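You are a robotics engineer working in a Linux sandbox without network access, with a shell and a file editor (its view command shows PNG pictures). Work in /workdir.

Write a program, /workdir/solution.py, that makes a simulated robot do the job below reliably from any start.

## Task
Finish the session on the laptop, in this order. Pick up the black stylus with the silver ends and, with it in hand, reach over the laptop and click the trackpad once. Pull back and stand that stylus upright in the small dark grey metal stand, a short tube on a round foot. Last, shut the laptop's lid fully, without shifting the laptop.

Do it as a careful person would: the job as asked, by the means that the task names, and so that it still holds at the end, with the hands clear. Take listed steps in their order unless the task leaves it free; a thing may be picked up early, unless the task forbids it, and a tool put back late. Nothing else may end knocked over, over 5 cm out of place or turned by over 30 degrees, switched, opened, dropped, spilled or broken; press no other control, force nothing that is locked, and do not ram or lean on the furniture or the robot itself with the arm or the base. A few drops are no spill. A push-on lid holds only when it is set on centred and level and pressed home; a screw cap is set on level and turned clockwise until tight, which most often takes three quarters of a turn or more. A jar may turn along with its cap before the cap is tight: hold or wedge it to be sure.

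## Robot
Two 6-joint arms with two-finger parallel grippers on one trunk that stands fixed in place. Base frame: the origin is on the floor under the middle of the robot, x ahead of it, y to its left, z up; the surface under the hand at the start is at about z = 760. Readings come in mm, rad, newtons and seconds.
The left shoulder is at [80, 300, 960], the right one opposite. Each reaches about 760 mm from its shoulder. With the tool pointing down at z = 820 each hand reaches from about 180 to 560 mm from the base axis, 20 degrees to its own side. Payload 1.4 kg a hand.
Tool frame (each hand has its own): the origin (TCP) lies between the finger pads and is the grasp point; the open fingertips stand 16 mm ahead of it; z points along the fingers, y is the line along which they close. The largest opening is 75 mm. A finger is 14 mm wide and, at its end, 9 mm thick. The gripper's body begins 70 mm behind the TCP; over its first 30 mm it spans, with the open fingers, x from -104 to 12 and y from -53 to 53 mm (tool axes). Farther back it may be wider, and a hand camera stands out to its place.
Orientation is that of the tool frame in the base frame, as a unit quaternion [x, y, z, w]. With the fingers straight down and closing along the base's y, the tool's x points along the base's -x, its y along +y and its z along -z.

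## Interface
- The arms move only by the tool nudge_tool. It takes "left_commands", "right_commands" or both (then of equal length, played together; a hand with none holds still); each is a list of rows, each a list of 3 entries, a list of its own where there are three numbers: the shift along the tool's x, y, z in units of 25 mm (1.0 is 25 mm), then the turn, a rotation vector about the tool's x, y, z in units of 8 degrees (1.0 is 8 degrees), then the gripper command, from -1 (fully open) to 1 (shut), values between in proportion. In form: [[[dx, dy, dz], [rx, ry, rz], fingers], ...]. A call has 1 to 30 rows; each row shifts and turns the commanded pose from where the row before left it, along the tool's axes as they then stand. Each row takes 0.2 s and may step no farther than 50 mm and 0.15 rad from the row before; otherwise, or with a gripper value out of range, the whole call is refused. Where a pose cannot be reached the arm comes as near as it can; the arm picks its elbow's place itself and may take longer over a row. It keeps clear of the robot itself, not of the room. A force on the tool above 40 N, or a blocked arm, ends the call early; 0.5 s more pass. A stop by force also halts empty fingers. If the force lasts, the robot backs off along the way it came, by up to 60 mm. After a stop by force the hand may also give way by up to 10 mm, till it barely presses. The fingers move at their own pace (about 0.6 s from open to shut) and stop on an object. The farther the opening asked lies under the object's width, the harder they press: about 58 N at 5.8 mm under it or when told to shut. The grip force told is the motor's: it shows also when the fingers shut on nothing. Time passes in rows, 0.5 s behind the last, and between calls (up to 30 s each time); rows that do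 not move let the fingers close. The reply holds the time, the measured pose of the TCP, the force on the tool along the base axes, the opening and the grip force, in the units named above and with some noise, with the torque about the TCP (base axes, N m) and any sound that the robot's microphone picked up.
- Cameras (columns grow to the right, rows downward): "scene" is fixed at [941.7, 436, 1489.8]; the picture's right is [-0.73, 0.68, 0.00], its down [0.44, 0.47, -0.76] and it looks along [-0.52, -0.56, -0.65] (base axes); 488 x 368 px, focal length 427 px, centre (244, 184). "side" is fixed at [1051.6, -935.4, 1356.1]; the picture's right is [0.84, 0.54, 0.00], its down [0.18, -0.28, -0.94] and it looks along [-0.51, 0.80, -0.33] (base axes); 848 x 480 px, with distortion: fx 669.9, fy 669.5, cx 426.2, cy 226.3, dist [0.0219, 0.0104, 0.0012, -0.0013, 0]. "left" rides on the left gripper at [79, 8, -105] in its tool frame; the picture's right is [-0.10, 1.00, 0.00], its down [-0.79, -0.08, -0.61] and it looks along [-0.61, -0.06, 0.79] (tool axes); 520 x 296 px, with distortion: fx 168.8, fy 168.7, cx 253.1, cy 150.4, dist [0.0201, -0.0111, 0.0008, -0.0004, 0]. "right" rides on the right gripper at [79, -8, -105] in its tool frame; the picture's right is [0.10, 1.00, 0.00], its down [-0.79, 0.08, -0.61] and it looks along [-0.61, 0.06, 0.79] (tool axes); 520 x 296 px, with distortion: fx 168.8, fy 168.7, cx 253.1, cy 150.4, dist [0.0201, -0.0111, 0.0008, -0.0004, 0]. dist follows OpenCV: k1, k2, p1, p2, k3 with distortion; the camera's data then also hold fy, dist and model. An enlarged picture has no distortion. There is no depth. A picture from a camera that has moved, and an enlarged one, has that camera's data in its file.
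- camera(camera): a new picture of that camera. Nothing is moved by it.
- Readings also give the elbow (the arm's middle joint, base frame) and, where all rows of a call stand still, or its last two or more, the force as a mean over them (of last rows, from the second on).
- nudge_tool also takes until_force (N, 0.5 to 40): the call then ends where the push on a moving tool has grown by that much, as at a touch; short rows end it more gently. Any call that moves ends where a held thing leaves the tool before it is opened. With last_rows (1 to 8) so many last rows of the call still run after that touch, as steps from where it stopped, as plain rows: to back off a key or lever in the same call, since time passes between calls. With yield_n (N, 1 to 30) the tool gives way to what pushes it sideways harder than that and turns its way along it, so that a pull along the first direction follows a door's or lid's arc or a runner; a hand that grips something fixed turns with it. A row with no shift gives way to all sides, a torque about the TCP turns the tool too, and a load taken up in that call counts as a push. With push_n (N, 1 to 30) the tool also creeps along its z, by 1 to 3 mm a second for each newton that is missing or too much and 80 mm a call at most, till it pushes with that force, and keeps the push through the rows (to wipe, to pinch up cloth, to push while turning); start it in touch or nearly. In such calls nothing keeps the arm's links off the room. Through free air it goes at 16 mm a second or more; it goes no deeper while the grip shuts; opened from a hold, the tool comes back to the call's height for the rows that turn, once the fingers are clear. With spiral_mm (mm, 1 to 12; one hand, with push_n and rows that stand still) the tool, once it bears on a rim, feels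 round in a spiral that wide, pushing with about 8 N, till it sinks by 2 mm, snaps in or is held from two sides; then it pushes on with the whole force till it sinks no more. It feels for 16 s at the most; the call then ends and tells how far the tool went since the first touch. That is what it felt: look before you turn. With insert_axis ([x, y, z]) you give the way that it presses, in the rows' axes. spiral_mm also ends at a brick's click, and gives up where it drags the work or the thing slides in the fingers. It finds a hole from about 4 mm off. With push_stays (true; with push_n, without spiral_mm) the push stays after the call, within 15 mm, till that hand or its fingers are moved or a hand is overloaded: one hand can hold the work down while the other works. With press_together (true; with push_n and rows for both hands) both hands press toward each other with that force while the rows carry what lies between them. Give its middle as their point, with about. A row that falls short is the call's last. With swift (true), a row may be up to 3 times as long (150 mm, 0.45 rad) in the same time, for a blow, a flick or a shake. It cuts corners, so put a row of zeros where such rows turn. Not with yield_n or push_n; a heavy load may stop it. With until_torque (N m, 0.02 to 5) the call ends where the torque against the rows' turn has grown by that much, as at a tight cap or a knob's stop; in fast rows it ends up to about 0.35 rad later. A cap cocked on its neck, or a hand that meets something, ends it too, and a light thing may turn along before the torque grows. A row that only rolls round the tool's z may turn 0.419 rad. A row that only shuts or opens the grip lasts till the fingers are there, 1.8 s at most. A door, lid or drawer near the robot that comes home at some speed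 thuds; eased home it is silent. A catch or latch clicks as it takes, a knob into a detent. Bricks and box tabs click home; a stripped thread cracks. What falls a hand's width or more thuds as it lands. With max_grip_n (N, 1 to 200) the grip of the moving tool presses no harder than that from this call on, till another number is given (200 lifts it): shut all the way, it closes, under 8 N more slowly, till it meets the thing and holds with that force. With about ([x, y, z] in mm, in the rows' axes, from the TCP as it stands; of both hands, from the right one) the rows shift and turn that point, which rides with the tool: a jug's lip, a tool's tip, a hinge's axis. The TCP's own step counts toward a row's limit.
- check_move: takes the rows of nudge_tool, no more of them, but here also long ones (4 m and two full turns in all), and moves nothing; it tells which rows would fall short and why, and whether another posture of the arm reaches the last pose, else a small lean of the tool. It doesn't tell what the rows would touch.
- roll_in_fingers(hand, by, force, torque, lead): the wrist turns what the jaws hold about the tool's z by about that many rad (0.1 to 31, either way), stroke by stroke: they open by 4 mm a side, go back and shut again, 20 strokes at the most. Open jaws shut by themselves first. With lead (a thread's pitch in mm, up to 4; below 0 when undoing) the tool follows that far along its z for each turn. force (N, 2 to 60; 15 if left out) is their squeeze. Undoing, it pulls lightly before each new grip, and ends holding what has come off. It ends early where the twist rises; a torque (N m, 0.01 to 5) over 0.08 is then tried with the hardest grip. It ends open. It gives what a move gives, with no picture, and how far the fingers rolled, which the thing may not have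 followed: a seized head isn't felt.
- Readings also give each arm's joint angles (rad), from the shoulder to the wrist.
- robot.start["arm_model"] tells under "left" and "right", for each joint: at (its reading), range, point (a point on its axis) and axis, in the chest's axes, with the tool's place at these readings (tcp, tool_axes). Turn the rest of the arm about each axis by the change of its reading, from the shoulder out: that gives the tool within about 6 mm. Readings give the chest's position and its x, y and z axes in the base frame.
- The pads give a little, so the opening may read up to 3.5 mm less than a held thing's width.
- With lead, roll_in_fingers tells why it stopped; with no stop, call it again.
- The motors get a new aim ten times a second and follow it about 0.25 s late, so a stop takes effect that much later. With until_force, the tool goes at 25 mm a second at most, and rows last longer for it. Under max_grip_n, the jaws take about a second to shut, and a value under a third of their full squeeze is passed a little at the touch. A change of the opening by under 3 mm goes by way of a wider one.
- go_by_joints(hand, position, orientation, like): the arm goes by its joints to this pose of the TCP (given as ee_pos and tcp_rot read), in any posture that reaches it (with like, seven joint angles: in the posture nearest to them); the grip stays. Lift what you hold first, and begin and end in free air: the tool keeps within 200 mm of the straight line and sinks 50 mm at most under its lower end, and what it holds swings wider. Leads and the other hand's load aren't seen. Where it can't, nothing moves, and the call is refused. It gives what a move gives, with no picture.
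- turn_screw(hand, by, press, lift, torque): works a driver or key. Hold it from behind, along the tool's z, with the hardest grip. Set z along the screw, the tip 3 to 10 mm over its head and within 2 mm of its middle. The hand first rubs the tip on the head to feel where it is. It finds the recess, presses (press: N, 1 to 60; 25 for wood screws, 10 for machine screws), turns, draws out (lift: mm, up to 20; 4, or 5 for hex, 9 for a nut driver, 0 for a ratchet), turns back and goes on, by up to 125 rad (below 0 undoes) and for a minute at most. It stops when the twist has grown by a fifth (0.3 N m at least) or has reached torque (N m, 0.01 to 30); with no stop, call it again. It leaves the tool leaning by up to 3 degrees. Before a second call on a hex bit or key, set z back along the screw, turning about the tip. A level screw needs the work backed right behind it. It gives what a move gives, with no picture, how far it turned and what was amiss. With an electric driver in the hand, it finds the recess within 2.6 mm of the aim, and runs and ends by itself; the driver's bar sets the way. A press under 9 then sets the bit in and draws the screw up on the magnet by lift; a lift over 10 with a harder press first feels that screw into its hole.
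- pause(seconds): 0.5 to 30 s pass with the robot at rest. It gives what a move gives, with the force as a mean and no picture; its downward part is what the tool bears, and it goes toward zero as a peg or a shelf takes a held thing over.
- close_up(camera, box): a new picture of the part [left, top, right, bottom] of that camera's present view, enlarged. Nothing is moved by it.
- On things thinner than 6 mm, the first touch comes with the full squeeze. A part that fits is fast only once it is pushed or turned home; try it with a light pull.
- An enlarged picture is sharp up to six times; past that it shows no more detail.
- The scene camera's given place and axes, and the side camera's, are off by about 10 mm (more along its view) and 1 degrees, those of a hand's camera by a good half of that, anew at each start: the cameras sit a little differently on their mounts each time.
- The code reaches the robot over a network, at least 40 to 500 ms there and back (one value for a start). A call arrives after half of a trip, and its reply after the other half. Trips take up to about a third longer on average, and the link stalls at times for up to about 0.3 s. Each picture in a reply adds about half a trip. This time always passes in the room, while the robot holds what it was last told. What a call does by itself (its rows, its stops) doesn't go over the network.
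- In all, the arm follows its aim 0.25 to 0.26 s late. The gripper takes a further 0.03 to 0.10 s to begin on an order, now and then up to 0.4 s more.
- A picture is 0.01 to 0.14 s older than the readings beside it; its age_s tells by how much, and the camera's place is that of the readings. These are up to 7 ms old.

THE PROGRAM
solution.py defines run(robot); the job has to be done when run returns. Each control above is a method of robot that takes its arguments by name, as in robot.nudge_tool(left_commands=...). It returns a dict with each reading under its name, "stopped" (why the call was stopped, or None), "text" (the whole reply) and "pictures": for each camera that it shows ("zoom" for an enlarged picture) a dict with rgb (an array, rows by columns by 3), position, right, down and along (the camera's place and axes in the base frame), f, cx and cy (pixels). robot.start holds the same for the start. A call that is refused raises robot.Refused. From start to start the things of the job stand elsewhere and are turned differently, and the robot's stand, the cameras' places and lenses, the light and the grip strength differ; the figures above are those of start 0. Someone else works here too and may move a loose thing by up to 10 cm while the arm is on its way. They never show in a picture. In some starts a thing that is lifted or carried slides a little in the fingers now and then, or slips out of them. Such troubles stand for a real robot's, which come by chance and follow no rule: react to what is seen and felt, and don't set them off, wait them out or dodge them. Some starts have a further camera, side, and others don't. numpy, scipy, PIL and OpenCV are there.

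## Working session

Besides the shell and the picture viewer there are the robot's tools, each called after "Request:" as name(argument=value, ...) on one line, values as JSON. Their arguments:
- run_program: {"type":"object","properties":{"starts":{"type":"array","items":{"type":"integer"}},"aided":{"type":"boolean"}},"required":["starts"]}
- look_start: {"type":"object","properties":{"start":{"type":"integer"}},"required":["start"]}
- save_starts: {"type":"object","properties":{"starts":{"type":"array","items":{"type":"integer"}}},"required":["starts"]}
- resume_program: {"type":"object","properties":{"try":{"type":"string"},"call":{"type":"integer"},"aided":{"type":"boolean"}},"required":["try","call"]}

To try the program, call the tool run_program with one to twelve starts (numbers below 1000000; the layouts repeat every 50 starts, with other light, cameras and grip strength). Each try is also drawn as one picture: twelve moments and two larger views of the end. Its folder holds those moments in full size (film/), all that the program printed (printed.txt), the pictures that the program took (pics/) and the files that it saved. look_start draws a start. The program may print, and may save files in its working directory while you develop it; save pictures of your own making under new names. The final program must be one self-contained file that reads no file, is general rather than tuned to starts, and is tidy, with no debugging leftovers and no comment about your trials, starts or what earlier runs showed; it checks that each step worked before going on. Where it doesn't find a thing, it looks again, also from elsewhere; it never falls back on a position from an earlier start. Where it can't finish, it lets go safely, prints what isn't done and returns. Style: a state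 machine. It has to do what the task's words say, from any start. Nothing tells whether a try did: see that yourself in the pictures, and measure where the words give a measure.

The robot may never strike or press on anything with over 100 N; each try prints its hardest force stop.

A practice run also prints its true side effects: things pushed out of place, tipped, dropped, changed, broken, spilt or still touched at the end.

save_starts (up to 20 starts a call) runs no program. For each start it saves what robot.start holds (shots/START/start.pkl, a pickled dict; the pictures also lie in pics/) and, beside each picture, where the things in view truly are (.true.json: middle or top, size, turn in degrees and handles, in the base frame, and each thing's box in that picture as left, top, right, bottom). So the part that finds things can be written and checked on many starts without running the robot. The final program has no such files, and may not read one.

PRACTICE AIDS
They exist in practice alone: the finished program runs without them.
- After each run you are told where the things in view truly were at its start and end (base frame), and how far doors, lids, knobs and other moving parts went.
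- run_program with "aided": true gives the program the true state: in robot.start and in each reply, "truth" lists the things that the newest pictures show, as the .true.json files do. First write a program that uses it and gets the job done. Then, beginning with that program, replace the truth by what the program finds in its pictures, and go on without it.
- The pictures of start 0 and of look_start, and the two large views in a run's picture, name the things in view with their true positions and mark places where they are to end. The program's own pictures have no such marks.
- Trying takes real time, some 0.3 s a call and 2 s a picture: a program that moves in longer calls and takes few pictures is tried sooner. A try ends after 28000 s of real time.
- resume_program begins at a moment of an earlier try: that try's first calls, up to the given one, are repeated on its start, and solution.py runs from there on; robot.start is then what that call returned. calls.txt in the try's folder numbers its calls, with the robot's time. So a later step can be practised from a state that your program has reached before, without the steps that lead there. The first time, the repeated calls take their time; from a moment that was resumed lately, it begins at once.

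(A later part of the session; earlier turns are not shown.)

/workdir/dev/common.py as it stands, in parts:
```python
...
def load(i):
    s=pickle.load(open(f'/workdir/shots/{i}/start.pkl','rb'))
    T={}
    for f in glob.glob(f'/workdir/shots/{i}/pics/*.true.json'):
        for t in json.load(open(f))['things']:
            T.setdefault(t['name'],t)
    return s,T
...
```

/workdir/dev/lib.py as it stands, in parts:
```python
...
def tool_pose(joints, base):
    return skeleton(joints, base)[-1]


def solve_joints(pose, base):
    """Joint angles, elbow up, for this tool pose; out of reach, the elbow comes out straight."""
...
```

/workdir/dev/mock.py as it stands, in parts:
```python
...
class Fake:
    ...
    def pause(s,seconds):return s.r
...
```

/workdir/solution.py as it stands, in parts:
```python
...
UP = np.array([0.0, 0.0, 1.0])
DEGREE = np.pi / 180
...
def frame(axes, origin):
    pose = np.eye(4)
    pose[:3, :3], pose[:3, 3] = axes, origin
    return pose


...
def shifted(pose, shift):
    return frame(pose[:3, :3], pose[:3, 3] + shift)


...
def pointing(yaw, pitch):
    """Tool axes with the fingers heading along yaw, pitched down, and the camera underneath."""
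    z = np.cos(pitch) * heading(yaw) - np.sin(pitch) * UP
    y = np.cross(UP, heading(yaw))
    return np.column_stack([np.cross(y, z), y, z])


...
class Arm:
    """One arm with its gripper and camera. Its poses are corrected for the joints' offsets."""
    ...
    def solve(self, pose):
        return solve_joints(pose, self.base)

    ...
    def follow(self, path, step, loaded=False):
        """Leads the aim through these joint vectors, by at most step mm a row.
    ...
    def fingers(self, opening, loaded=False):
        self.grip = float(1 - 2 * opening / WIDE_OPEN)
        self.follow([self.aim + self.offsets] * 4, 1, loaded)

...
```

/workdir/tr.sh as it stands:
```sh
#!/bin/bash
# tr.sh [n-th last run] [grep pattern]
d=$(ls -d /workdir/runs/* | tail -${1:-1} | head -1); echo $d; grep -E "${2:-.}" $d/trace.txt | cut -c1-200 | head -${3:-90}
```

Request:
run_program(starts=[1,0,12], aided=true)

```text
start 1: the program ran to its end; ended at 182 s after 93 calls; force stops 0; side effects: none; picture: runs/010_start1/film.png
truly, at the start (base frame, mm): stylus middle [433.0, 195.0, 765.0], turned 79.0 degrees; trackpad middle [485.0, -50.0, 768.0], slid to -0.0 (shut 0.0, open 1.0); stylus stand top [649.0, 261.0, 768.0], turned 120.0 degrees; laptop lid middle [677.0, -50.0, 880.0], turned to 95.7 degrees (shut 0.0, open 105.0); right arrow key middle [542.0, -179.0, 771.0], slid to -0.0 (shut 0.0, open 1.0); down arrow key middle [542.0, -160.0, 771.0], slid to -0.0 (shut 0.0, open 1.0); up arrow key middle [551.0, -160.0, 771.0], slid to -0.0 (shut 0.0, open 1.0); right shift key middle [566.0, -167.0, 771.0], slid to -0.0 (shut 0.0, open 1.0); left arrow key middle [542.0, -140.0, 771.0], slid to -0.0 (shut 0.0, open 1.0); enter key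 middle [585.0, -171.0, 772.0], slid to -0.0 (shut 0.0, open 1.0); right ctrl key middle [547.0, -121.0, 771.0], slid to -0.0 (shut 0.0, open 1.0); slash key middle [566.0, -136.0, 771.0], slid to -0.0 (shut 0.0, open 1.0); backslash key middle [604.0, -179.0, 772.0], slid to -0.0 (shut 0.0, open 1.0); quote key middle [585.0, -145.0, 772.0], slid to -0.0 (shut 0.0, open 1.0); menu key middle [547.0, -102.0, 771.0], slid to -0.0 (shut 0.0, open 1.0); full stop key middle [566.0, -117.0, 771.0], slid to -0.0 (shut 0.0, open 1.0)
truly, at the end (base frame, mm): stylus middle [653.0, 262.0, 829.0], turned -10.0 degrees; trackpad middle [485.0, -50.0, 768.0], slid to -0.0 (shut 0.0, open 1.0); stylus stand top [649.0, 261.0, 768.0], turned 120.0 degrees; laptop lid middle [548.0, -50.0, 774.0], turned to -0.0 degrees (shut 0.0, open 105.0); memory card middle [611.0, -208.0, 769.0], turned 0.0 degrees; stylus stand middle [649.0, 261.0, 785.0], turned 120.0 degrees; flash drive middle [638.0, -211.0, 769.0], turned 0.0 degrees; left ctrl key middle [547.0, 74.0, 771.0], slid to -0.0 (shut 0.0, open 1.0); computer mouse middle [675.0, -410.0, 779.0], turned 6.0 degrees
truly, parts that move: trackpad slides from 0 (shut) to 1 (open) mm: -0 at the start, -0 to 0.6 on the way, -0 at the end; laptop lid turns from 0 (shut) to 105 (open) degrees: 95.7 at the start, -0 to 95.7 on the way, -0 at the end; right arrow key slides from 0 (shut) to 1 (open) mm: -0 at the start, -0 to -0 on the way, -0 at the end; down arrow key slides from 0 (shut) to 1 (open) mm: -0 at the start, -0 to -0 on the way, -0 at the end; up arrow key slides from 0 (shut) to 1 (open) mm: -0 at the start, -0 to -0 on the way, -0 at the end; right shift key slides from 0 (shut) to 1 (open) mm: -0 at the start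, -0 to -0 on the way, -0 at the end; left arrow key slides from 0 (shut) to 1 (open) mm: -0 at the start, -0 to -0 on the way, -0 at the end; enter key slides from 0 (shut) to 1 (open) mm: -0 at the start, -0 to -0 on the way, -0 at the end
Done.

start 0: the program ran to its end; ended at 213 s after 145 calls; force stops 0; side effects: none; picture: runs/010_start0/film.png
truly, at the start (base frame, mm): stylus middle [434.0, 238.0, 765.0], turned -169.0 degrees; trackpad middle [485.0, -150.0, 768.0], slid to -0.0 (shut 0.0, open 1.0); stylus stand top [728.0, 62.0, 768.0], turned 97.0 degrees; laptop lid middle [677.0, -150.0, 880.0], turned to 95.7 degrees (shut 0.0, open 105.0); right arrow key middle [542.0, -279.0, 771.0], slid to -0.0 (shut 0.0, open 1.0); down arrow key middle [542.0, -260.0, 771.0], slid to -0.0 (shut 0.0, open 1.0); left arrow key middle [542.0, -240.0, 771.0], slid to -0.0 (shut 0.0, open 1.0); up arrow key middle [551.0, -260.0, 771.0], slid to -0.0 (shut 0.0, open 1.0); right ctrl key middle [547.0, -221.0, 771.0], slid to -0.0 (shut 0.0, open 1.0); right shift key middle [566.0, -267.0, 771.0], slid to -0.0 (shut 0.0, open 1.0); menu key middle [547.0, -202.0, 771.0], slid to -0.0 (shut 0.0, open 1.0); slash key middle [566.0, -236.0, 771.0], slid to -0.0 (shut 0.0, open 1.0); full stop key middle [566.0, -217.0, 771.0], slid to -0.0 (shut 0.0, open 1.0); enter key middle [585.0, -271.0, 772.0], slid to -0.0 (shut 0.0, open 1.0); right alt key middle [547.0, -183.0, 771.0], slid to -0.0 (shut 0.0, open 1.0); quote key middle [585.0, -245.0, 772.0], slid to -0.0 (shut 0.0, open 1.0)
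truly, at the end (base frame, mm): stylus middle [729.0, 61.0, 829.0], turned -64.0 degrees; trackpad middle [485.0, -150.0, 768.0], slid to -0.0 (shut 0.0, open 1.0); stylus stand top [727.0, 62.0, 768.0], turned 97.0 degrees; laptop lid middle [548.0, -150.0, 774.0], turned to -0.0 degrees (shut 0.0, open 105.0); right arrow key middle [542.0, -279.0, 771.0], slid to -0.0 (shut 0.0, open 1.0); down arrow key middle [542.0, -260.0, 771.0], slid to -0.0 (shut 0.0, open 1.0); left arrow key middle [542.0, -240.0, 771.0], slid to -0.0 (shut 0.0, open 1.0); up arrow key middle [551.0, -260.0, 771.0], slid to -0.0 (shut 0.0, open 1.0); right shift key middle [566.0, -267.0, 771.0], slid to -0.0 (shut 0.0, open 1.0); right ctrl key middle [547.0, -221.0, 771.0], slid to -0.0 (shut 0.0, open 1.0); menu key middle [547.0, -202.0, 771.0], slid to -0.0 (shut 0.0, open 1.0); slash key middle [566.0, -236.0, 771.0], slid to -0.0 (shut 0.0, open 1.0); enter key middle [585.0, -271.0, 772.0], slid to -0.0 (shut 0.0, open 1.0); full stop key middle [566.0, -217.0, 771.0], slid to -0.0 (shut 0.0, open 1.0); right alt key middle [547.0, -183.0, 771.0], slid to -0.0 (shut 0.0, open 1.0); quote key middle [585.0, -245.0, 772.0], slid to -0.0 (shut 0.0, open 1.0)
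truly, parts that move: trackpad slides from 0 (shut) to 1 (open) mm: -0 at the start, -0 to 0.6 on the way, -0 at the end; laptop lid turns from 0 (shut) to 105 (open) degrees: 95.7 at the start, -0 to 96 on the way, -0 at the end; right arrow key slides from 0 (shut) to 1 (open) mm: -0 at the start, -0 to -0 on the way, -0 at the end; down arrow key slides from 0 (shut) to 1 (open) mm: -0 at the start, -0 to -0 on the way, -0 at the end; left arrow key slides from 0 (shut) to 1 (open) mm: -0 at the start, -0 to -0 on the way, -0 at the end; up arrow key slides from 0 (shut) to 1 (open) mm: -0 at the start, -0 to -0 on the way, -0 at the end; right ctrl key slides from 0 (shut) to 1 (open) mm: -0 at the start, -0 to -0 on the way, -0 at the end; right shift key slides from 0 (shut) to 1 (open) mm: -0 at the start, -0 to -0 on the way, -0 at the end
stow: the stylus does not go in
Done.

start 12: the program ran to its end; ended at 179 s after 127 calls; force stops 0; side effects: none; picture: runs/010_start12/film.png
truly, at the start (base frame, mm): stylus middle [496.0, 323.0, 765.0], turned -2.0 degrees; trackpad middle [435.0, -50.0, 768.0], slid to -0.0 (shut 0.0, open 1.0); stylus stand top [552.0, 175.0, 768.0], turned -145.0 degrees; laptop lid middle [627.0, -50.0, 880.0], turned to 95.7 degrees (shut 0.0, open 105.0); right arrow key middle [492.0, -179.0, 771.0], slid to -0.0 (shut 0.0, open 1.0); down arrow key middle [492.0, -160.0, 771.0], slid to -0.0 (shut 0.0, open 1.0); right shift key middle [516.0, -167.0, 771.0], slid to -0.0 (shut 0.0, open 1.0); left arrow key middle [492.0, -140.0, 771.0], slid to -0.0 (shut 0.0, open 1.0); enter key middle [535.0, -171.0, 772.0], slid to -0.0 (shut 0.0, open 1.0); slash key middle [516.0, -136.0, 771.0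], slid to -0.0 (shut 0.0, open 1.0); right ctrl key middle [497.0, -121.0, 771.0], slid to -0.0 (shut 0.0, open 1.0); quote key middle [535.0, -145.0, 772.0], slid to -0.0 (shut 0.0, open 1.0); backspace key middle [574.0, -174.0, 773.0], slid to -0.0 (shut 0.0, open 1.0); full stop key middle [516.0, -117.0, 771.0], slid to -0.0 (shut 0.0, open 1.0); menu key middle [497.0, -102.0, 771.0], slid to -0.0 (shut 0.0, open 1.0); semicolon key middle [535.0, -126.0, 772.0], slid to -0.0 (shut 0.0, open 1.0)
truly, at the end (base frame, mm): stylus middle [555.0, 175.0, 829.0], turned -33.0 degrees; trackpad middle [435.0, -50.0, 768.0], slid to -0.0 (shut 0.0, open 1.0); stylus stand top [552.0, 175.0, 768.0], turned -145.0 degrees; laptop lid middle [498.0, -50.0, 774.0], turned to -0.0 degrees (shut 0.0, open 105.0); right arrow key middle [492.0, -179.0, 771.0], slid to -0.0 (shut 0.0, open 1.0); down arrow key middle [492.0, -160.0, 771.0], slid to -0.0 (shut 0.0, open 1.0); up arrow key middle [501.0, -160.0, 771.0], slid to -0.0 (shut 0.0, open 1.0); right shift key middle [516.0, -167.0, 771.0], slid to -0.0 (shut 0.0, open 1.0); left arrow key middle [492.0, -140.0, 771.0], slid to -0.0 (shut 0.0, open 1.0); enter key middle [535.0, -171.0, 772.0], slid to -0.0 (shut 0.0, open 1.0); stylus stand middle [552.0, 175.0, 785.0], turned -145.0 degrees; memory card middle [561.0, -208.0, 769.0], turned 0.0 degrees; backslash key middle [554.0, -179.0, 772.0], slid to -0.0 (shut 0.0, open 1.0); right ctrl key middle [497.0, -121.0, 771.0], slid to -0.0 (shut 0.0, open 1.0); slash key middle [516.0, -136.0, 771.0], slid to -0.0 (shut 0.0, open 1.0); quote key middle [535.0, -145.0, 772.0], slid to -0.0 (shut 0.0, open 1.0)
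truly, parts that move: trackpad slides from 0 (shut) to 1 (open) mm: -0 at the start, -0 to 0.6 on the way, -0 at the end; laptop lid turns from 0 (shut) to 105 (open) degrees: 95.7 at the start, -0 to 95.7 on the way, -0 at the end; right arrow key slides from 0 (shut) to 1 (open) mm: -0 at the start, -0 to -0 on the way, -0 at the end; down arrow key slides from 0 (shut) to 1 (open) mm: -0 at the start, -0 to -0 on the way, -0 at the end; right shift key slides from 0 (shut) to 1 (open) mm: -0 at the start, -0 to -0 on the way, -0 at the end; left arrow key slides from 0 (shut) to 1 (open) mm: -0 at the start, -0 to -0 on the way, -0 at the end; enter key slides from 0 (shut) to 1 (open) mm: -0 at the start, -0 to -0 on the way, -0 at the end; slash key slides from 0 (shut) to 1 (open) mm: -0 at the start, -0 to -0 on the way, -0 at the end
Done.
```

```bash
cd /workdir; ./tr.sh 3 'settle|miss|lag|cross|held|lid|press|down|==|TEXT' 110; ./tr.sh 2 'miss|lag|cross|held|lid|==|TEXT'; ./tr.sh 1 'cross|miss|==|down'; grep -h laptop runs/010*/trace.txt | awk '$1>80' | grep -v 'rot \[0.0 0.0' | tail -12 | cut -c1-150
```

```text
/workdir/runs/010_start0
0 p-1 == prepare t=0
7 p2 == locate_laptop t=8
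13 p6 == search t=12
22 p13 == pick_up t=18
29 p15 settle [0.7 3.1 -0.3] [2.1 1.1 -1.4 1.0 5.7 0.4]
30 p15 settle [-1.5 1.3 -1.3] [1.0 1.3 1.8 0.3 1.7 -0.9]
31 p15 settle [1.4 -0.1 0.0] [-0.4 1.1 -2.4 -0.4 0.4 2.4]
33 p15 down [0.3 -0.3 3.2] F [0.4 0.2 3.0] z 775.89
34 p15 down [0.3 -0.6 2.9] F [3.5 0.4 4.6] z 775.59
36 p15 == lay_down t=39
38 p15 settle [3.6 -0.5 8.2] [0.9 -14.3 0.7 2.2 1.2 8.4]
39 p15 settle [1.3 0.5 0.1] [0.7 -1.1 2.0 -4.7 1.7 0.9]
41 p15 down [-0.4 0.1 1.4] F [0.2 0.9 4.4] z 777.14
42 p15 down [0.0 0.3 1.0] F [-1.1 -0.2 5.8] z 776.74
44 p15 == pick_up t=54
51 p17 settle [-0.6 1.3 -0.6] [1.3 3.0 -3.2 3.7 0.9 6.1]
53 p17 down [0.9 -0.2 5.0] F [1.2 0.9 4.1] z 777.27
56 p18 held tip [58.3 1.5 39.8] lean 25.96 err [-18.6 -9.6 3.6] axis err [1.4 -0.7 -0.9] 0.89 1.00
56 p18 == click t=72
58 p19 held tip [58.4 1.4 39.1] lean 25.37 err [-27.0 -10.8 10.1] axis err [-2.3 3.4 0.1] 0.70 1.00
60 p20 settle [1.9 2.2 -0.5] [1.3 0.5 -2.4 4.6 1.7 5.0]
61 p20    TEXT None heard: click
62 p20 press 4.50 tip [461.3 -164.7 776.1] true [489.1 -148.9 768.1] F [-0.1 0.2 5.8] pad 0.60 dq [0.1 1.6 0.8 6.4 0.4 0.3]
64 p20 == stow t=97
68 p21 settle [2.8 1.3 5.1] [1.3 1.7 -13.8 10.6 1.9 -0.2]
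69 p21 settle [-0.4 1.2 -3.3] [-0.7 1.7 2.6 -2.1 4.3 1.6]
70 p22 held tip [58.5 0.8 39.1] lean 25.21 err [-22.7 -18.5 6.0] axis err [-3.4 1.2 0.1] 0.74 1.00
71 p23 miss [0.2 4.4 6.1] true [-1.9 7.6 15.1] axis [3.7 -1.5 57.2] stand [728.0 62.0 810.0] F [0.7 0.0 0.7]
72 p23 settle [-0.4 -0.6 3.1] [0.0 -2.8 -1.7 4.3 -1.3 -1.4]
73 p23 settle [1.1 0.1 1.7] [0.6 -1.4 2.0 -4.5 -1.2 1.2]
74 p23 settle [-2.1 0.9 -5.2] [-1.0 3.4 -0.8 5.0 1.9 3.0]
75 p24 held tip [58.3 0.7 39.8] lean 25.48 err [-22.2 -18.4 5.6] axis err [-4.2 1.6 0.2] 0.83 1.00
76 p25 miss [-1.8 0.6 -5.4] true [-4.9 4.2 4.2] axis [4.6 -2.0 57.1] stand [728.0 62.0 810.0] F [-3.9 1.7 0.9]
77 p25 settle [0.8 0.2 -2.4] [0.7 2.5 2.2 -6.1 -1.2 0.2]
78 p25 settle [-3.1 -0.4 -4.6] [-1.4 2.8 -2.1 8.3 1.8 -3.0]
79 p25 settle [1.0 -0.5 -1.1] [-1.0 2.4 -0.3 -4.2 2.4 1.0]
80 p26 held tip [58.4 0.8 39.6] lean 24.91 err [-21.7 -18.3 6.9] axis err [-3.4 1.2 0.1] 1.00 1.00
81 p27 miss [0.3 -0.6 -2.4] true [-1.9 2.6 7.1] axis [3.7 -1.5 57.2] stand [728.0 62.0 810.0] F [5.2 -2.2 1.0]
82 p28 cross scene depth err 1.64 cos -0.99 0.66 0.60
83 p29 cross side depth err 2.12 cos 0.78 0.85 0.66
84 p29 lag [-1.6 1.0 -5.7] true [-4.0 2.5 -0.9] axis [3.7 -1.4 57.2] stand [728.0 62.0 810.0] F [-4.5 1.5 -0.3]
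85 p29 lag [-1.1 -1.1 0.7] true [-3.1 1.2 1.1] axis [3.8 -1.2 57.2] stand [728.0 62.0 810.0] F [-4.5 2.2 0.9]
86 p29 lag [2.3 -2.7 10.1] true [-0.1 -0.1 4.1] axis [2.9 -0.9 57.2] stand [728.0 62.0 810.0] F [8.6 -3.1 -0.1]
86 p29 == recover t=126
87 p29 == stow t=127
91 p30 settle [1.9 2.2 3.9] [0.9 0.8 -11.7 12.1 3.2 2.5]
92 p30 settle [0.4 -1.6 0.7] [0.1 2.0 -4.3 1.3 -3.5 -1.2]
93 p31 held tip [58.4 0.7 39.9] lean 24.71 err [-21.6 -17.9 5.5] axis err [-2.5 1.4 0.1] 1.00 1.00
94 p32 miss [1.8 3.8 9.5] true [0.1 7.2 19.1] axis [2.8 -1.2 57.2] stand [728.0 62.0 810.0] F [0.5 0.2 1.9]
95 p32 settle [-0.3 0.2 0.6] [-0.2 -1.5 1.5 -0.0 0.6 1.1]
96 p33 held tip [58.4 0.7 40.0] lean 24.39 err [-21.6 -19.1 5.4] axis err [-2.3 1.4 0.1] 1.00 1.00
97 p34 miss [0.1 0.4 0.7] true [-1.7 4.6 10.1] axis [2.6 -1.5 57.2] stand [728.0 62.0 810.0] F [-0.6 0.7 1.5]
98 p35 cross scene depth err 2.75 cos -1.00 0.68 0.77
99 p36 cross side depth err 2.88 cos 0.68 0.85 0.70
100 p36 lag [-1.1 0.0 -0.8] true [-2.8 3.4 4.1] axis [2.7 -1.4 57.2] stand [728.0 62.0 810.0] F [-0.8 0.3 0.9]
101 p36 lag [0.5 -0.5 1.4] true [-1.8 3.5 1.1] axis [2.6 -1.5 57.2] stand [728.0 62.0 810.0] F [-1.9 1.5 1.8]
102 p36 lag [0.7 0.2 0.2] true [-1.8 3.5 -5.9] axis [2.6 -1.5 57.2] stand [728.0 62.0 810.0] F [5.1 -1.3 0.7]
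103 p36 lag [0.2 -1.3 1.0] true [-1.8 2.6 -13.9] axis [2.6 -1.5 57.2] stand [728.0 62.0 810.0] F [0.6 -0.7 1.7]
104 p36 lag [-0.9 -0.1 -2.7] true [-1.7 3.7 -26.9] axis [2.5 -1.6 57.2] stand [727.0 62.0 810.0] F [-4.0 0.8 1.0]
105 p36 lag [0.3 -0.8 -0.2] true [-0.7 2.7 -33.9] axis [2.5 -1.6 57.2] stand [727.0 62.0 810.0] F [-3.4 2.5 2.5]
108 p37 == check_standing t=149
112 p38 == shut_lid t=157
125 p44 settle [7.2 2.7 3.0] [-1.2 12.1 -19.9 -6.2 9.6 0.7]
126 p44 settle [0.6 -0.8 5.6] [-0.9 -0.0 -10.3 6.3 0.3 0.5]
126 p44 lid at [688.7 -223.1 985.7] F [8.4 0.7 5.2] true 95.70 [660.0, -150.0, 769.0]
127 p44 lid 88.06 at [654.5 -221.6 984.5] F [5.2 -0.7 3.1] true 87.60 [660.0, -150.0, 769.0]
128 p44 lid 76.05 at [592.5 -223.6 970.3] F [-2.8 0.4 1.8] true 71.50 [660.0, -150.0, 769.0]
129 p44 lid 64.04 at [546.1 -229.3 952.3] F [-0.7 -1.0 0.1] true 57.50 [660.0, -150.0, 769.0]
130 p44 lid 52.04 at [507.7 -231.7 923.6] F [8.5 1.3 4.2] true 44.20 [660.0, -150.0, 769.0]
131 p44 lid 40.03 at [475.9 -232.9 898.6] F [6.1 0.7 -0.4] true 33.20 [660.0, -150.0, 769.0]
132 p44 lid 28.02 at [451.7 -232.9 867.9] F [7.6 0.5 0.3] true 22.80 [660.0, -150.0, 769.0]
133 p44 lid 16.01 at [433.4 -233.7 834.8] F [3.8 0.1 0.3] true 13.40 [660.0, -150.0, 769.0]
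134 p44    TEXT None heard: click
134 p44 lid 0 [445.8 -225.0 791.8] at [412.3 -235.8 780.7] F [-3.5 -1.5 2.7] true -0.00 [660.0, -150.0, 769.0]
136 p44 == check_lid t=202
/workdir/runs/010_start1
0 p-1 == prepare t=0
5 p1 == locate_laptop t=8
11 p5 == search t=15
17 p9 == pick_up t=22
30 p12 held tip [58.0 1.8 40.4] lean 26.72 err [4.5 -3.1 1.6] axis err [0.5 -0.1 -0.0] 0.77 1.00
30 p12 == click t=47
32 p13 held tip [58.0 1.7 40.0] lean 26.41 err [2.3 -3.2 1.7] axis err [-2.6 2.8 0.1] 0.60 1.00
36 p14    TEXT None heard: click
39 p14 == stow t=76
44 p16 held tip [58.2 1.1 39.6] lean 25.95 err [3.3 -6.9 0.6] axis err [-4.1 -0.2 0.2] 0.70 1.00
45 p17 miss [1.2 3.5 9.8] true [-1.3 6.6 19.2] axis [5.0 -0.6 57.1] stand [649.0 261.0 810.0] F [0.1 0.1 2.0]
48 p18 held tip [58.1 1.2 39.9] lean 26.03 err [3.7 -5.7 0.1] axis err [-3.8 -0.3 0.1] 0.70 1.00
49 p19 miss [-0.2 -0.8 0.7] true [-2.2 1.8 9.1] axis [4.0 0.2 57.2] stand [649.0 261.0 810.0] F [1.4 -0.2 1.1]
50 p20 cross scene depth err -0.38 cos 1.00 0.88 0.55
51 p21 cross side depth err 1.34 cos -0.74 0.90 0.70
52 p21 lag [-0.8 -1.2 -2.0] true [-3.2 1.6 2.1] axis [4.0 0.4 57.2] stand [649.0 261.0 810.0] F [1.0 0.3 2.4]
53 p21 lag [-0.5 -1.5 -0.5] true [-2.2 1.6 -0.9] axis [4.0 0.4 57.2] stand [649.0 261.0 810.0] F [-2.1 -0.7 2.5]
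54 p21 lag [0.3 -0.6 1.3] true [-1.2 1.6 -5.9] axis [4.0 0.4 57.2] stand [649.0 261.0 810.0] F [0.4 -0.4 2.2]
55 p21 lag [0.2 0.4 0.0] true [-1.2 1.6 -14.9] axis [4.0 0.4 57.2] stand [649.0 261.0 810.0] F [-0.7 0.2 2.0]
56 p21 lag [0.4 -0.3 -0.3] true [-1.3 2.0 -24.9] axis [4.0 0.0 57.2] stand [649.0 261.0 810.0] F [-3.3 -0.2 2.5]
57 p21 lag [-0.1 0.5 0.3] true [-2.2 0.6 -33.9] axis [4.0 0.3 57.2] stand [649.0 261.0 810.0] F [-0.5 0.4 2.6]
60 p22 == check_standing t=109
64 p23 == shut_lid t=119
74 p27 lid at [725.7 -101.4 990.5] F [-7.8 -2.6 -0.6] true 95.70 [660.0, -50.0, 769.0]
75 p27 lid 88.00 at [686.2 -103.2 985.0] F [4.3 2.6 3.7] true 86.10 [660.0, -50.0, 769.0]
76 p27 lid 76.00 at [635.7 -108.7 966.2] F [-1.9 0.2 0.7] true 72.80 [660.0, -50.0, 769.0]
77 p27 lid 64.00 at [582.9 -116.1 946.7] F [3.3 0.7 0.7] true 59.70 [660.0, -50.0, 769.0]
78 p27 lid 52.00 at [548.7 -119.8 932.4] F [2.1 0.0 2.1] true 48.60 [660.0, -50.0, 769.0]
79 p27 lid 40.00 at [515.4 -121.6 892.7] F [7.8 2.7 1.3] true 32.30 [660.0, -50.0, 769.0]
80 p27 lid 28.00 at [491.6 -122.9 863.8] F [1.6 1.1 0.1] true 21.70 [660.0, -50.0, 769.0]
81 p27 lid 16.00 at [473.6 -123.9 828.9] F [4.9 1.1 -1.3] true 10.60 [660.0, -50.0, 769.0]
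82 p27    TEXT None heard: click
82 p27 lid 0 [480.1 -110.6 791.8] at [465.6 -125.5 790.3] F [-3.7 -0.8 7.5] true -0.00 [660.0, -50.0, 769.0]
84 p27 == check_lid t=167
/workdir/runs/010_start12
0 p-1 == prepare t=0
5 p1 == locate_laptop t=6
11 p5 == search t=12
18 p10 == pick_up t=18
29 p12 down [-0.4 -1.2 4.0] F [0.1 -0.8 2.2] z 772.62
30 p12 down [-0.5 -1.3 3.5] F [-4.8 0.1 3.9] z 772.16
32 p12 == lay_down t=38
37 p12 down [-0.3 -0.1 -0.6] F [0.2 -0.3 0.6] z 775.20
38 p12 down [0.3 0.4 -3.2] F [2.3 1.1 3.4] z 772.55
39 p12 down [0.3 -0.1 -3.5] F [1.7 0.9 4.4] z 772.25
41 p12 == pick_up t=53
52 p14 down [1.0 0.8 6.5] F [-1.2 0.6 3.2] z 774.45
55 p15 == click t=69
64 p17 == stow t=94
71 p20 miss [2.7 3.3 10.4] true [1.1 5.7 19.1] axis [3.7 -1.6 57.2] stand [552.0 175.0 810.0] F [0.9 0.1 2.8]
76 p22 miss [0.3 -4.1 1.1] true [-1.9 -1.4 10.1] axis [3.7 -1.5 57.2] stand [552.0 175.0 810.0] F [0.8 -0.1 3.4]
79 p24 miss [0.1 0.7 -1.2] true [-1.9 3.7 8.1] axis [3.7 -1.6 57.2] stand [552.0 175.0 810.0] F [-0.6 -0.4 3.4]
80 p25 cross scene depth err 0.84 cos -0.83 0.87 0.56
81 p26 cross side depth err 1.90 cos -0.85 0.74 0.85
90 p27 == check_standing t=120
98 p30 == shut_lid t=131
118 p34 == check_lid t=168
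119 p42 laptop err [9.0 -25.1 28.1] rot [-1.7 -3.6 -1.1] 0.96 0.65 95.72
122 p44 laptop err [-25.4 -8.4 10.4] rot [0.2 -0.5 -1.4] 0.97 0.74 96.07
139 p45 laptop err [-30.8 -2.5 1.4] rot [-0.0 -0.0 0.6] 0.91 0.89 0.59 [-3.2 1.4 1.4]
141 p46 laptop err [-27.0 -1.8 1.0] rot [-0.0 0.0 0.5] 0.82 0.80 2.20 [0.6 2.1 1.0]
143 p47 laptop err [-26.5 -4.5 4.2] rot [0.1 0.0 0.5] 0.96 1.00 0.91 [1.1 -0.6 4.2]
87 p28 laptop err [4.3 13.8 1.6] rot [0.1 -0.0 1.0] 0.90 1.00 0.19 [-1.8 1.6 1.6]
89 p29 laptop err [4.4 11.9 0.2] rot [0.0 -0.0 0.8] 0.94 0.72 0.04 [-1.7 -0.2 0.2]
91 p30 laptop err [6.2 10.7 -2.5] rot [0.1 0.0 0.6] 0.91 1.00 0.51 [0.1 -1.5 -2.5]
101 p32 laptop err [0.1 -6.7 -7.1] rot [-3.9 -0.9 2.3] 0.97 0.92 95.72
104 p34 laptop err [-12.0 23.4 0.1] rot [0.3 0.8 2.3] 0.97 0.53 94.97
125 p37 laptop err [0.2 14.9 1.5] rot [0.1 0.0 1.3] 0.97 1.00 -0.10 [2.6 -0.4 1.5]
```

```bash
cd /workdir/dev; python3 - <<'E'
import pickle,numpy as np
np.set_printoptions(precision=2,suppress=True,linewidth=200,sign=' ')
M=pickle.load(open('/workdir/runs/010_start0/moves.pkl','rb'))
s=np.zeros(6)
rows=[]
for k,(side,c,d,n,l) in enumerate(M):
    if side!='left':continue
    s=s+c-d
    rows.append((k,n,np.degrees(c[1:4]),np.degrees(d[1:4]),np.degrees(s)))
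for r in rows[33:66]: print(*r)
E
```

```text
36 5 [-6.92 -3.08 10.07] [-5.17 -1.8   8.65] [ 0.26 -0.16 -1.52  0.88 -0.44  0.21]
37 3 [ -3.71   6.69 -81.46] [ -5.21   6.8  -80.87] [ 0.4   1.33 -1.64  0.28 -0.48 -0.44]
38 2 [ 4.73  0.05 -4.58] [ 4.78 -0.19 -4.12] [ 0.28  1.28 -1.4  -0.17 -0.65 -0.94]
39 2 [ 3.69  2.02  2.62] [ 2.12  1.25 -3.83] [ 0.41  2.85 -0.62  6.28 -0.21 -0.63]
40 2 [-3.69 -2.02 -2.62] [-0.57 -0.47  1.39] [ 0.37 -0.28 -2.17  2.27 -0.12 -0.54]
41 4 [-5.5  -2.17  7.67] [-5.28 -1.88  8.53] [ 0.3  -0.51 -2.47  1.42 -0.19 -0.55]
42 1 [-4.12 -0.5   3.18] [-4.28 -0.1   3.06] [ 0.5  -0.35 -2.88  1.54 -0.17  0.09]
43 7 [ 20.39 -35.98  15.36] [ 18.97 -36.62  15.7 ] [ 0.33  1.08 -2.23  1.2  -0.07 -0.1 ]
44 2 [ 2.43  2.46 -3.17] [ 2.6   1.08 -2.11] [ 0.2   0.91 -0.85  0.14 -0.27 -0.08]
45 2 [-0.17  1.38 -1.06] [ 0.    1.64 -1.27] [ 0.27  0.74 -1.11  0.35 -0.7  -0.24]
46 2 [ 0.56  0.7  -1.63] [ 0.28  0.52 -1.19] [ 0.27  1.02 -0.94 -0.09 -0.57 -0.11]
47 2 [ 0.28  0.17 -0.43] [ 0.14  0.37 -0.89] [ 0.21  1.16 -1.14  0.37 -0.45 -0.22]
48 2 [ 0.14 -0.2   0.45] [ 0.48 -0.28  0.95] [ 0.3   0.82 -1.06 -0.13 -0.63 -0.52]
49 2 [-0.26 -0.35  0.13] [-0.02 -0.14 -0.48] [ 0.23  0.57 -1.28  0.49 -0.52 -0.54]
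50 2 [-0.25 -0.22  0.61] [ 0.03 -0.43  1.44] [ 0.37  0.29 -1.06 -0.35 -0.69 -0.24]
51 2 [-0.28  0.21 -0.83] [-0.04  0.19 -1.26] [ 0.46  0.05 -1.04  0.08 -0.94 -0.34]
52 1 [-0.21  1.33 -1.48] [ 0.1   1.67 -1.63] [ 0.38 -0.26 -1.37  0.23 -0.72 -0.38]
53 1 [ 0.1   0.06 -0.66] [-0.02  0.02 -0.36] [ 0.47 -0.14 -1.33 -0.07 -0.79 -0.08]
54 2 [ 0.63  0.48 -1.25] [ 0.03  0.   -1.04] [ 0.5   0.47 -0.85 -0.28 -0.45  0.01]
55 5 [-3.62 -7.11 10.72] [-2.51 -5.76  9.69] [ 0.47 -0.64 -2.19  0.74 -0.45  0.04]
56 1 [-18.64  33.66 -14.57] [-18.6   33.21 -14.72] [ 0.73 -0.68 -1.74  0.9  -0.88  0.54]
57 7 [ 19.13 -31.46  12.32] [ 17.11 -30.11  11.37] [ 0.52  1.33 -3.1   1.84 -0.54 -0.09]
58 2 [ 3.04  0.43 -1.87] [ 3.11 -0.74 -0.66] [ 0.43  1.25 -1.93  0.64 -0.86 -0.33]
59 2 [-0.08  1.17 -1.21] [ 0.12  0.74 -1.08] [ 0.43  1.05 -1.5   0.51 -0.51 -0.21]
60 2 [ 0.39  1.58 -2.12] [ 0.24  1.73 -2.12] [ 0.45  1.2  -1.65  0.51 -0.57 -0.32]
61 2 [ 0.24  1.17 -1.74] [ 0.22  1.18 -1.45] [ 0.48  1.22 -1.65  0.23 -0.65 -0.14]
62 2 [ 0.44  0.37 -1.08] [ 0.43  0.19 -1.02] [ 0.45  1.24 -1.47  0.17 -0.54 -0.05]
63 2 [ 0.54  0.59 -1.  ] [ 0.61  0.55 -1.18] [ 0.36  1.17 -1.43  0.34 -0.42  0.12]
64 3 [ 0.67  0.53 -1.05] [ 0.57  0.75 -1.49] [ 0.44  1.27 -1.66  0.79 -0.47  0.32]
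65 3 [ 1.08  0.27 -1.04] [ 1.32  0.14 -0.81] [ 0.5   1.02 -1.53  0.56 -0.49  0.17]
66 2 [ 0.79  0.52 -1.65] [ 0.94  0.26 -1.53] [ 0.6   0.87 -1.26  0.44 -0.6   0.08]
67 4 [ 0.  0.  0.] [-0.04  0.23 -0.69] [ 0.57  0.91 -1.49  1.13 -0.59  0.03]
68 5 [-16.15  23.59  -7.36] [-14.39  23.37  -6.88] [ 0.84 -0.85 -1.27  0.66 -0.71  0.29]
```

```bash
cd /workdir; cat src/[1-6]_*.py > solution.py; cat >> solution.py <<'E'
def trace(*a): pass
def run(robot):
    import pickle
    log=[]
    class W:
        start=robot.start
        def nudge_tool(s,**k):
            s.r=robot.nudge_tool(**k);return s.r
    w=W();a=Arm(w,'left');a.fingers(0)
    P=frame(pointing(0.0,23*DEGREE),[720,300,900])
    a.follow([a.solve(P)],25)
    def note(t,r=None):
        r=r or w.r;log.append((t,a.aim.copy(),np.array(r['left_joint angles']),np.array(r['left_ee_pos']),np.array(r['left_tcp_rot']),np.array(r['left_contact_force']),r['clock']))
    note('start')
    for k in range(3): note('pause',robot.pause(seconds=0.5))
    for z in list(range(4,41,4))+list(range(36,-21,-4)):
        a.follow([a.solve(shifted(P,z*UP))],2,True);note('z%d'%z)
    for k in range(3): note('pause',robot.pause(seconds=0.5))
    for sp in (6,6,6,2,2,2):
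        a.follow([a.solve(shifted(P,20*UP))],10,True);a.follow([a.solve(shifted(P,-20*UP))],sp,True);note('s%d'%sp);note('pause',robot.pause(seconds=0.5))
    pickle.dump(log,open('log.pkl','wb'))
E
```

```text
(no output)
```

Request:
run_program(starts=[0], aided=true)

```text
start 0: the program ran to its end; ended at 79 s after 51 calls; force stops 0; side effects: none; picture: runs/011_start0/film.png
truly, at the start (base frame, mm): stylus middle [434.0, 238.0, 765.0], turned -169.0 degrees; trackpad middle [485.0, -150.0, 768.0], slid to -0.0 (shut 0.0, open 1.0); stylus stand top [728.0, 62.0, 768.0], turned 97.0 degrees; laptop lid middle [677.0, -150.0, 880.0], turned to 95.7 degrees (shut 0.0, open 105.0); right arrow key middle [542.0, -279.0, 771.0], slid to -0.0 (shut 0.0, open 1.0); down arrow key middle [542.0, -260.0, 771.0], slid to -0.0 (shut 0.0, open 1.0); left arrow key middle [542.0, -240.0, 771.0], slid to -0.0 (shut 0.0, open 1.0); up arrow key middle [551.0, -260.0, 771.0], slid to -0.0 (shut 0.0, open 1.0); right ctrl key middle [547.0, -221.0, 771.0], slid to -0.0 (shut 0.0, open 1.0); right shift key middle [566.0, -267.0, 771.0], slid to -0.0 (shut 0.0, open 1.0); menu key middle [547.0, -202.0, 771.0], slid to -0.0 (shut 0.0, open 1.0); slash key middle [566.0, -236.0, 771.0], slid to -0.0 (shut 0.0, open 1.0); full stop key middle [566.0, -217.0, 771.0], slid to -0.0 (shut 0.0, open 1.0); enter key middle [585.0, -271.0, 772.0], slid to -0.0 (shut 0.0, open 1.0); right alt key middle [547.0, -183.0, 771.0], slid to -0.0 (shut 0.0, open 1.0); quote key middle [585.0, -245.0, 772.0], slid to -0.0 (shut 0.0, open 1.0)
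truly, at the end (base frame, mm): stylus middle [434.0, 238.0, 765.0], turned -169.0 degrees; trackpad middle [485.0, -150.0, 768.0], slid to -0.0 (shut 0.0, open 1.0); stylus stand top [728.0, 62.0, 768.0], turned 97.0 degrees; laptop lid middle [677.0, -150.0, 880.0], turned to 95.7 degrees (shut 0.0, open 105.0); charging cord middle [773.0, 334.0, 762.0]; charging plug middle [850.0, 276.0, 764.0], turned -180.0 degrees; right arrow key middle [542.0, -279.0, 771.0], slid to -0.0 (shut 0.0, open 1.0); down arrow key middle [542.0, -260.0, 771.0], slid to -0.0 (shut 0.0, open 1.0); power bank middle [715.0, 470.0, 772.0], turned -90.0 degrees; left arrow key middle [542.0, -240.0, 771.0], slid to -0.0 (shut 0.0, open 1.0); up arrow key middle [551.0, -260.0, 771.0], slid to -0.0 (shut 0.0, open 1.0); right ctrl key middle [547.0, -221.0, 771.0], slid to -0.0 (shut 0.0, open 1.0); right shift key middle [566.0, -267.0, 771.0], slid to -0.0 (shut 0.0, open 1.0); menu key middle [547.0, -202.0, 771.0], slid to -0.0 (shut 0.0, open 1.0); slash key middle [566.0, -236.0, 771.0], slid to -0.0 (shut 0.0, open 1.0); full stop key middle [566.0, -217.0, 771.0], slid to -0.0 (shut 0.0, open 1.0)
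truly, parts that move: trackpad slides from 0 (shut) to 1 (open) mm: -0 at the start, -0 to -0 on the way, -0 at the end; laptop lid turns from 0 (shut) to 105 (open) degrees: 95.7 at the start, 95.7 to 95.7 on the way, 95.7 at the end; right arrow key slides from 0 (shut) to 1 (open) mm: -0 at the start, -0 to -0 on the way, -0 at the end; down arrow key slides from 0 (shut) to 1 (open) mm: -0 at the start, -0 to -0 on the way, -0 at the end; left arrow key slides from 0 (shut) to 1 (open) mm: -0 at the start, -0 to -0 on the way, -0 at the end; up arrow key slides from 0 (shut) to 1 (open) mm: -0 at the start, -0 to -0 on the way, -0 at the end; right ctrl key slides from 0 (shut) to 1 (open) mm: -0 at the start, -0 to -0 on the way, -0 at the end; right shift key slides from 0 (shut) to 1 (open) mm: -0 at the start, -0 to -0 on the way, -0 at the end
```

```bash
cd /workdir/dev; python3 - <<'E'
import pickle,glob
from lib import *
np.set_printoptions(precision=2,suppress=True,linewidth=200,sign=' ',floatmode='fixed')
L=pickle.load(open(sorted(glob.glob('/workdir/runs/*'))[-1]+'/log.pkl','rb'));base=np.array([60,300,919.])
for t,aim,q,p,r,F,c in L:
    q=q[[0,1,3,4,5,6]]-[0,0,0,0,np.pi/2,0];qi=solve_joints(frame(Rotation.from_quat(r).as_matrix(),p),base)
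    print(t,np.degrees(aim-q)[1:4],np.degrees(qi-q)[1:4],(p-tool_pose(aim,base)[:3,3])[[0,2]].round(1),F[0])
E
```

```text
start [-0.00  0.08 -0.13] [-3.20 -3.94  7.09] [  0.10  41.00] -1.9
pause [-0.00  0.08 -0.13] [-3.21 -3.95  7.11] [  0.10  41.10] -6.0
pause [-0.00  0.08 -0.13] [-3.18 -4.00  7.12] [  0.20  41.10] -5.3
pause [-0.00  0.08 -0.13] [-3.18 -4.00  7.12] [  0.20  41.10] -5.0
z4 [ 0.05  0.07  0.23] [-3.17 -4.01  7.13] [  0.90  43.10] -6.2
z8 [-0.30  0.27  0.73] [-3.11 -4.11  7.19] [  2.40  42.40] 1.0
z12 [-0.54  0.06  0.78] [-2.99 -4.33  7.30] [  1.80  38.30] -1.8
z16 [-0.87  0.11  0.77] [-3.01 -4.30  7.32] [  1.40  34.90] -4.2
z20 [-1.20  0.03  0.89] [-2.95 -4.38  7.22] [  1.50  31.50] -2.0
z24 [-1.40  0.05  0.79] [-2.83 -4.52  7.30] [  1.20  28.50] -2.7
z28 [-1.71 -0.18  1.09] [-2.82 -4.62  7.48] [  0.70  24.50] -4.2
z32 [-1.89  0.15  0.89] [-2.63 -4.84  7.54] [  1.50  23.70] -0.4
z36 [-2.00  0.00  0.81] [-2.55 -5.03  7.63] [  0.90  21.40] -5.4
z40 [-1.99  0.07  0.90] [-2.46 -5.13  7.56] [  1.50  22.50] 2.3
z36 [-1.77  0.52  0.17] [-2.50 -5.07  7.48] [  1.50  26.10] 3.0
z32 [-1.49  0.95 -0.14] [-2.45 -5.08  7.52] [  2.40  30.80] 3.3
z28 [-1.19  1.14 -0.11] [-2.45 -5.09  7.64] [  3.20  35.40] 5.0
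z24 [-1.00  1.14 -0.24] [-2.59 -4.94  7.52] [  3.10  37.70] 0.0
z20 [-0.68  1.24 -0.31] [-2.58 -4.96  7.62] [  3.50  41.40] 2.1
z16 [-0.47  1.31 -0.31] [-2.78 -4.62  7.42] [  3.60  44.60] 0.4
z12 [-0.13  0.92 -0.14] [-2.82 -4.72  7.52] [  3.30  46.70] 3.5
z8 [-0.07  1.19 -0.30] [-2.88 -4.39  7.26] [  3.80  47.90] -1.8
z4 [-0.12  1.16 -0.34] [-3.03 -4.26  7.16] [  3.90  47.90] -0.6
z0 [ 0.02  1.29 -0.32] [-3.12 -4.09  7.22] [  4.20  50.00] 0.0
z-4 [-0.07  1.05 -0.29] [-3.27 -3.98  7.22] [  3.60  48.00] -1.7
z-8 [ 0.09  1.03 -0.42] [-3.27 -3.78  7.02] [  3.50  48.20] -1.5
z-12 [ 0.20  0.99 -0.15] [-3.39 -3.64  7.08] [  3.90  50.00] 0.2
z-16 [ 0.08  1.11 -0.38] [-3.47 -3.64  7.11] [  4.20  49.70] 4.2
z-20 [-0.02  1.16 -0.32] [-3.68 -3.23  6.90] [  4.00  48.90] 0.9
pause [-0.02  1.16 -0.44] [-3.70 -3.18  6.75] [  3.90  48.80] -0.2
pause [-0.02  1.16 -0.44] [-3.69 -3.17  6.73] [  3.90  48.70] -1.3
pause [-0.02  1.16 -0.44] [-3.69 -3.16  6.72] [  3.90  48.60] -1.5
s6 [-0.02  1.22 -0.44] [-3.69 -3.13  6.59] [  4.30  49.30] 1.1
pause [-0.02  1.22 -0.44] [-3.63 -3.34  6.90] [  4.30  49.20] 0.1
s6 [ 0.09  1.22 -0.44] [-3.54 -3.29  6.88] [  4.20  49.20] 2.2
pause [ 0.09  1.16 -0.44] [-3.55 -3.28  6.83] [  4.10  49.00] 1.0
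s6 [-0.02  1.22 -0.32] [-3.64 -3.26  6.94] [  4.20  48.90] 1.2
pause [-0.02  1.22 -0.44] [-3.65 -3.21  6.79] [  4.10  48.80] -1.2
s2 [-0.02  1.16 -0.32] [-3.60 -3.43  7.02] [  4.40  49.10] -0.3
pause [-0.02  1.16 -0.32] [-3.59 -3.42  7.00] [  4.40  49.00] 0.4
s2 [-0.08  1.44 -0.44] [-3.60 -3.29  7.00] [  4.70  49.30] 0.6
pause [-0.08  1.44 -0.44] [-3.59 -3.28  6.98] [  4.70  49.20] 0.6
s2 [-0.08  1.22 -0.21] [-3.67 -3.10  6.71] [  4.40  48.60] 0.9
pause [-0.08  1.22 -0.21] [-3.66 -3.09  6.70] [  4.40  48.50] 0.3
```

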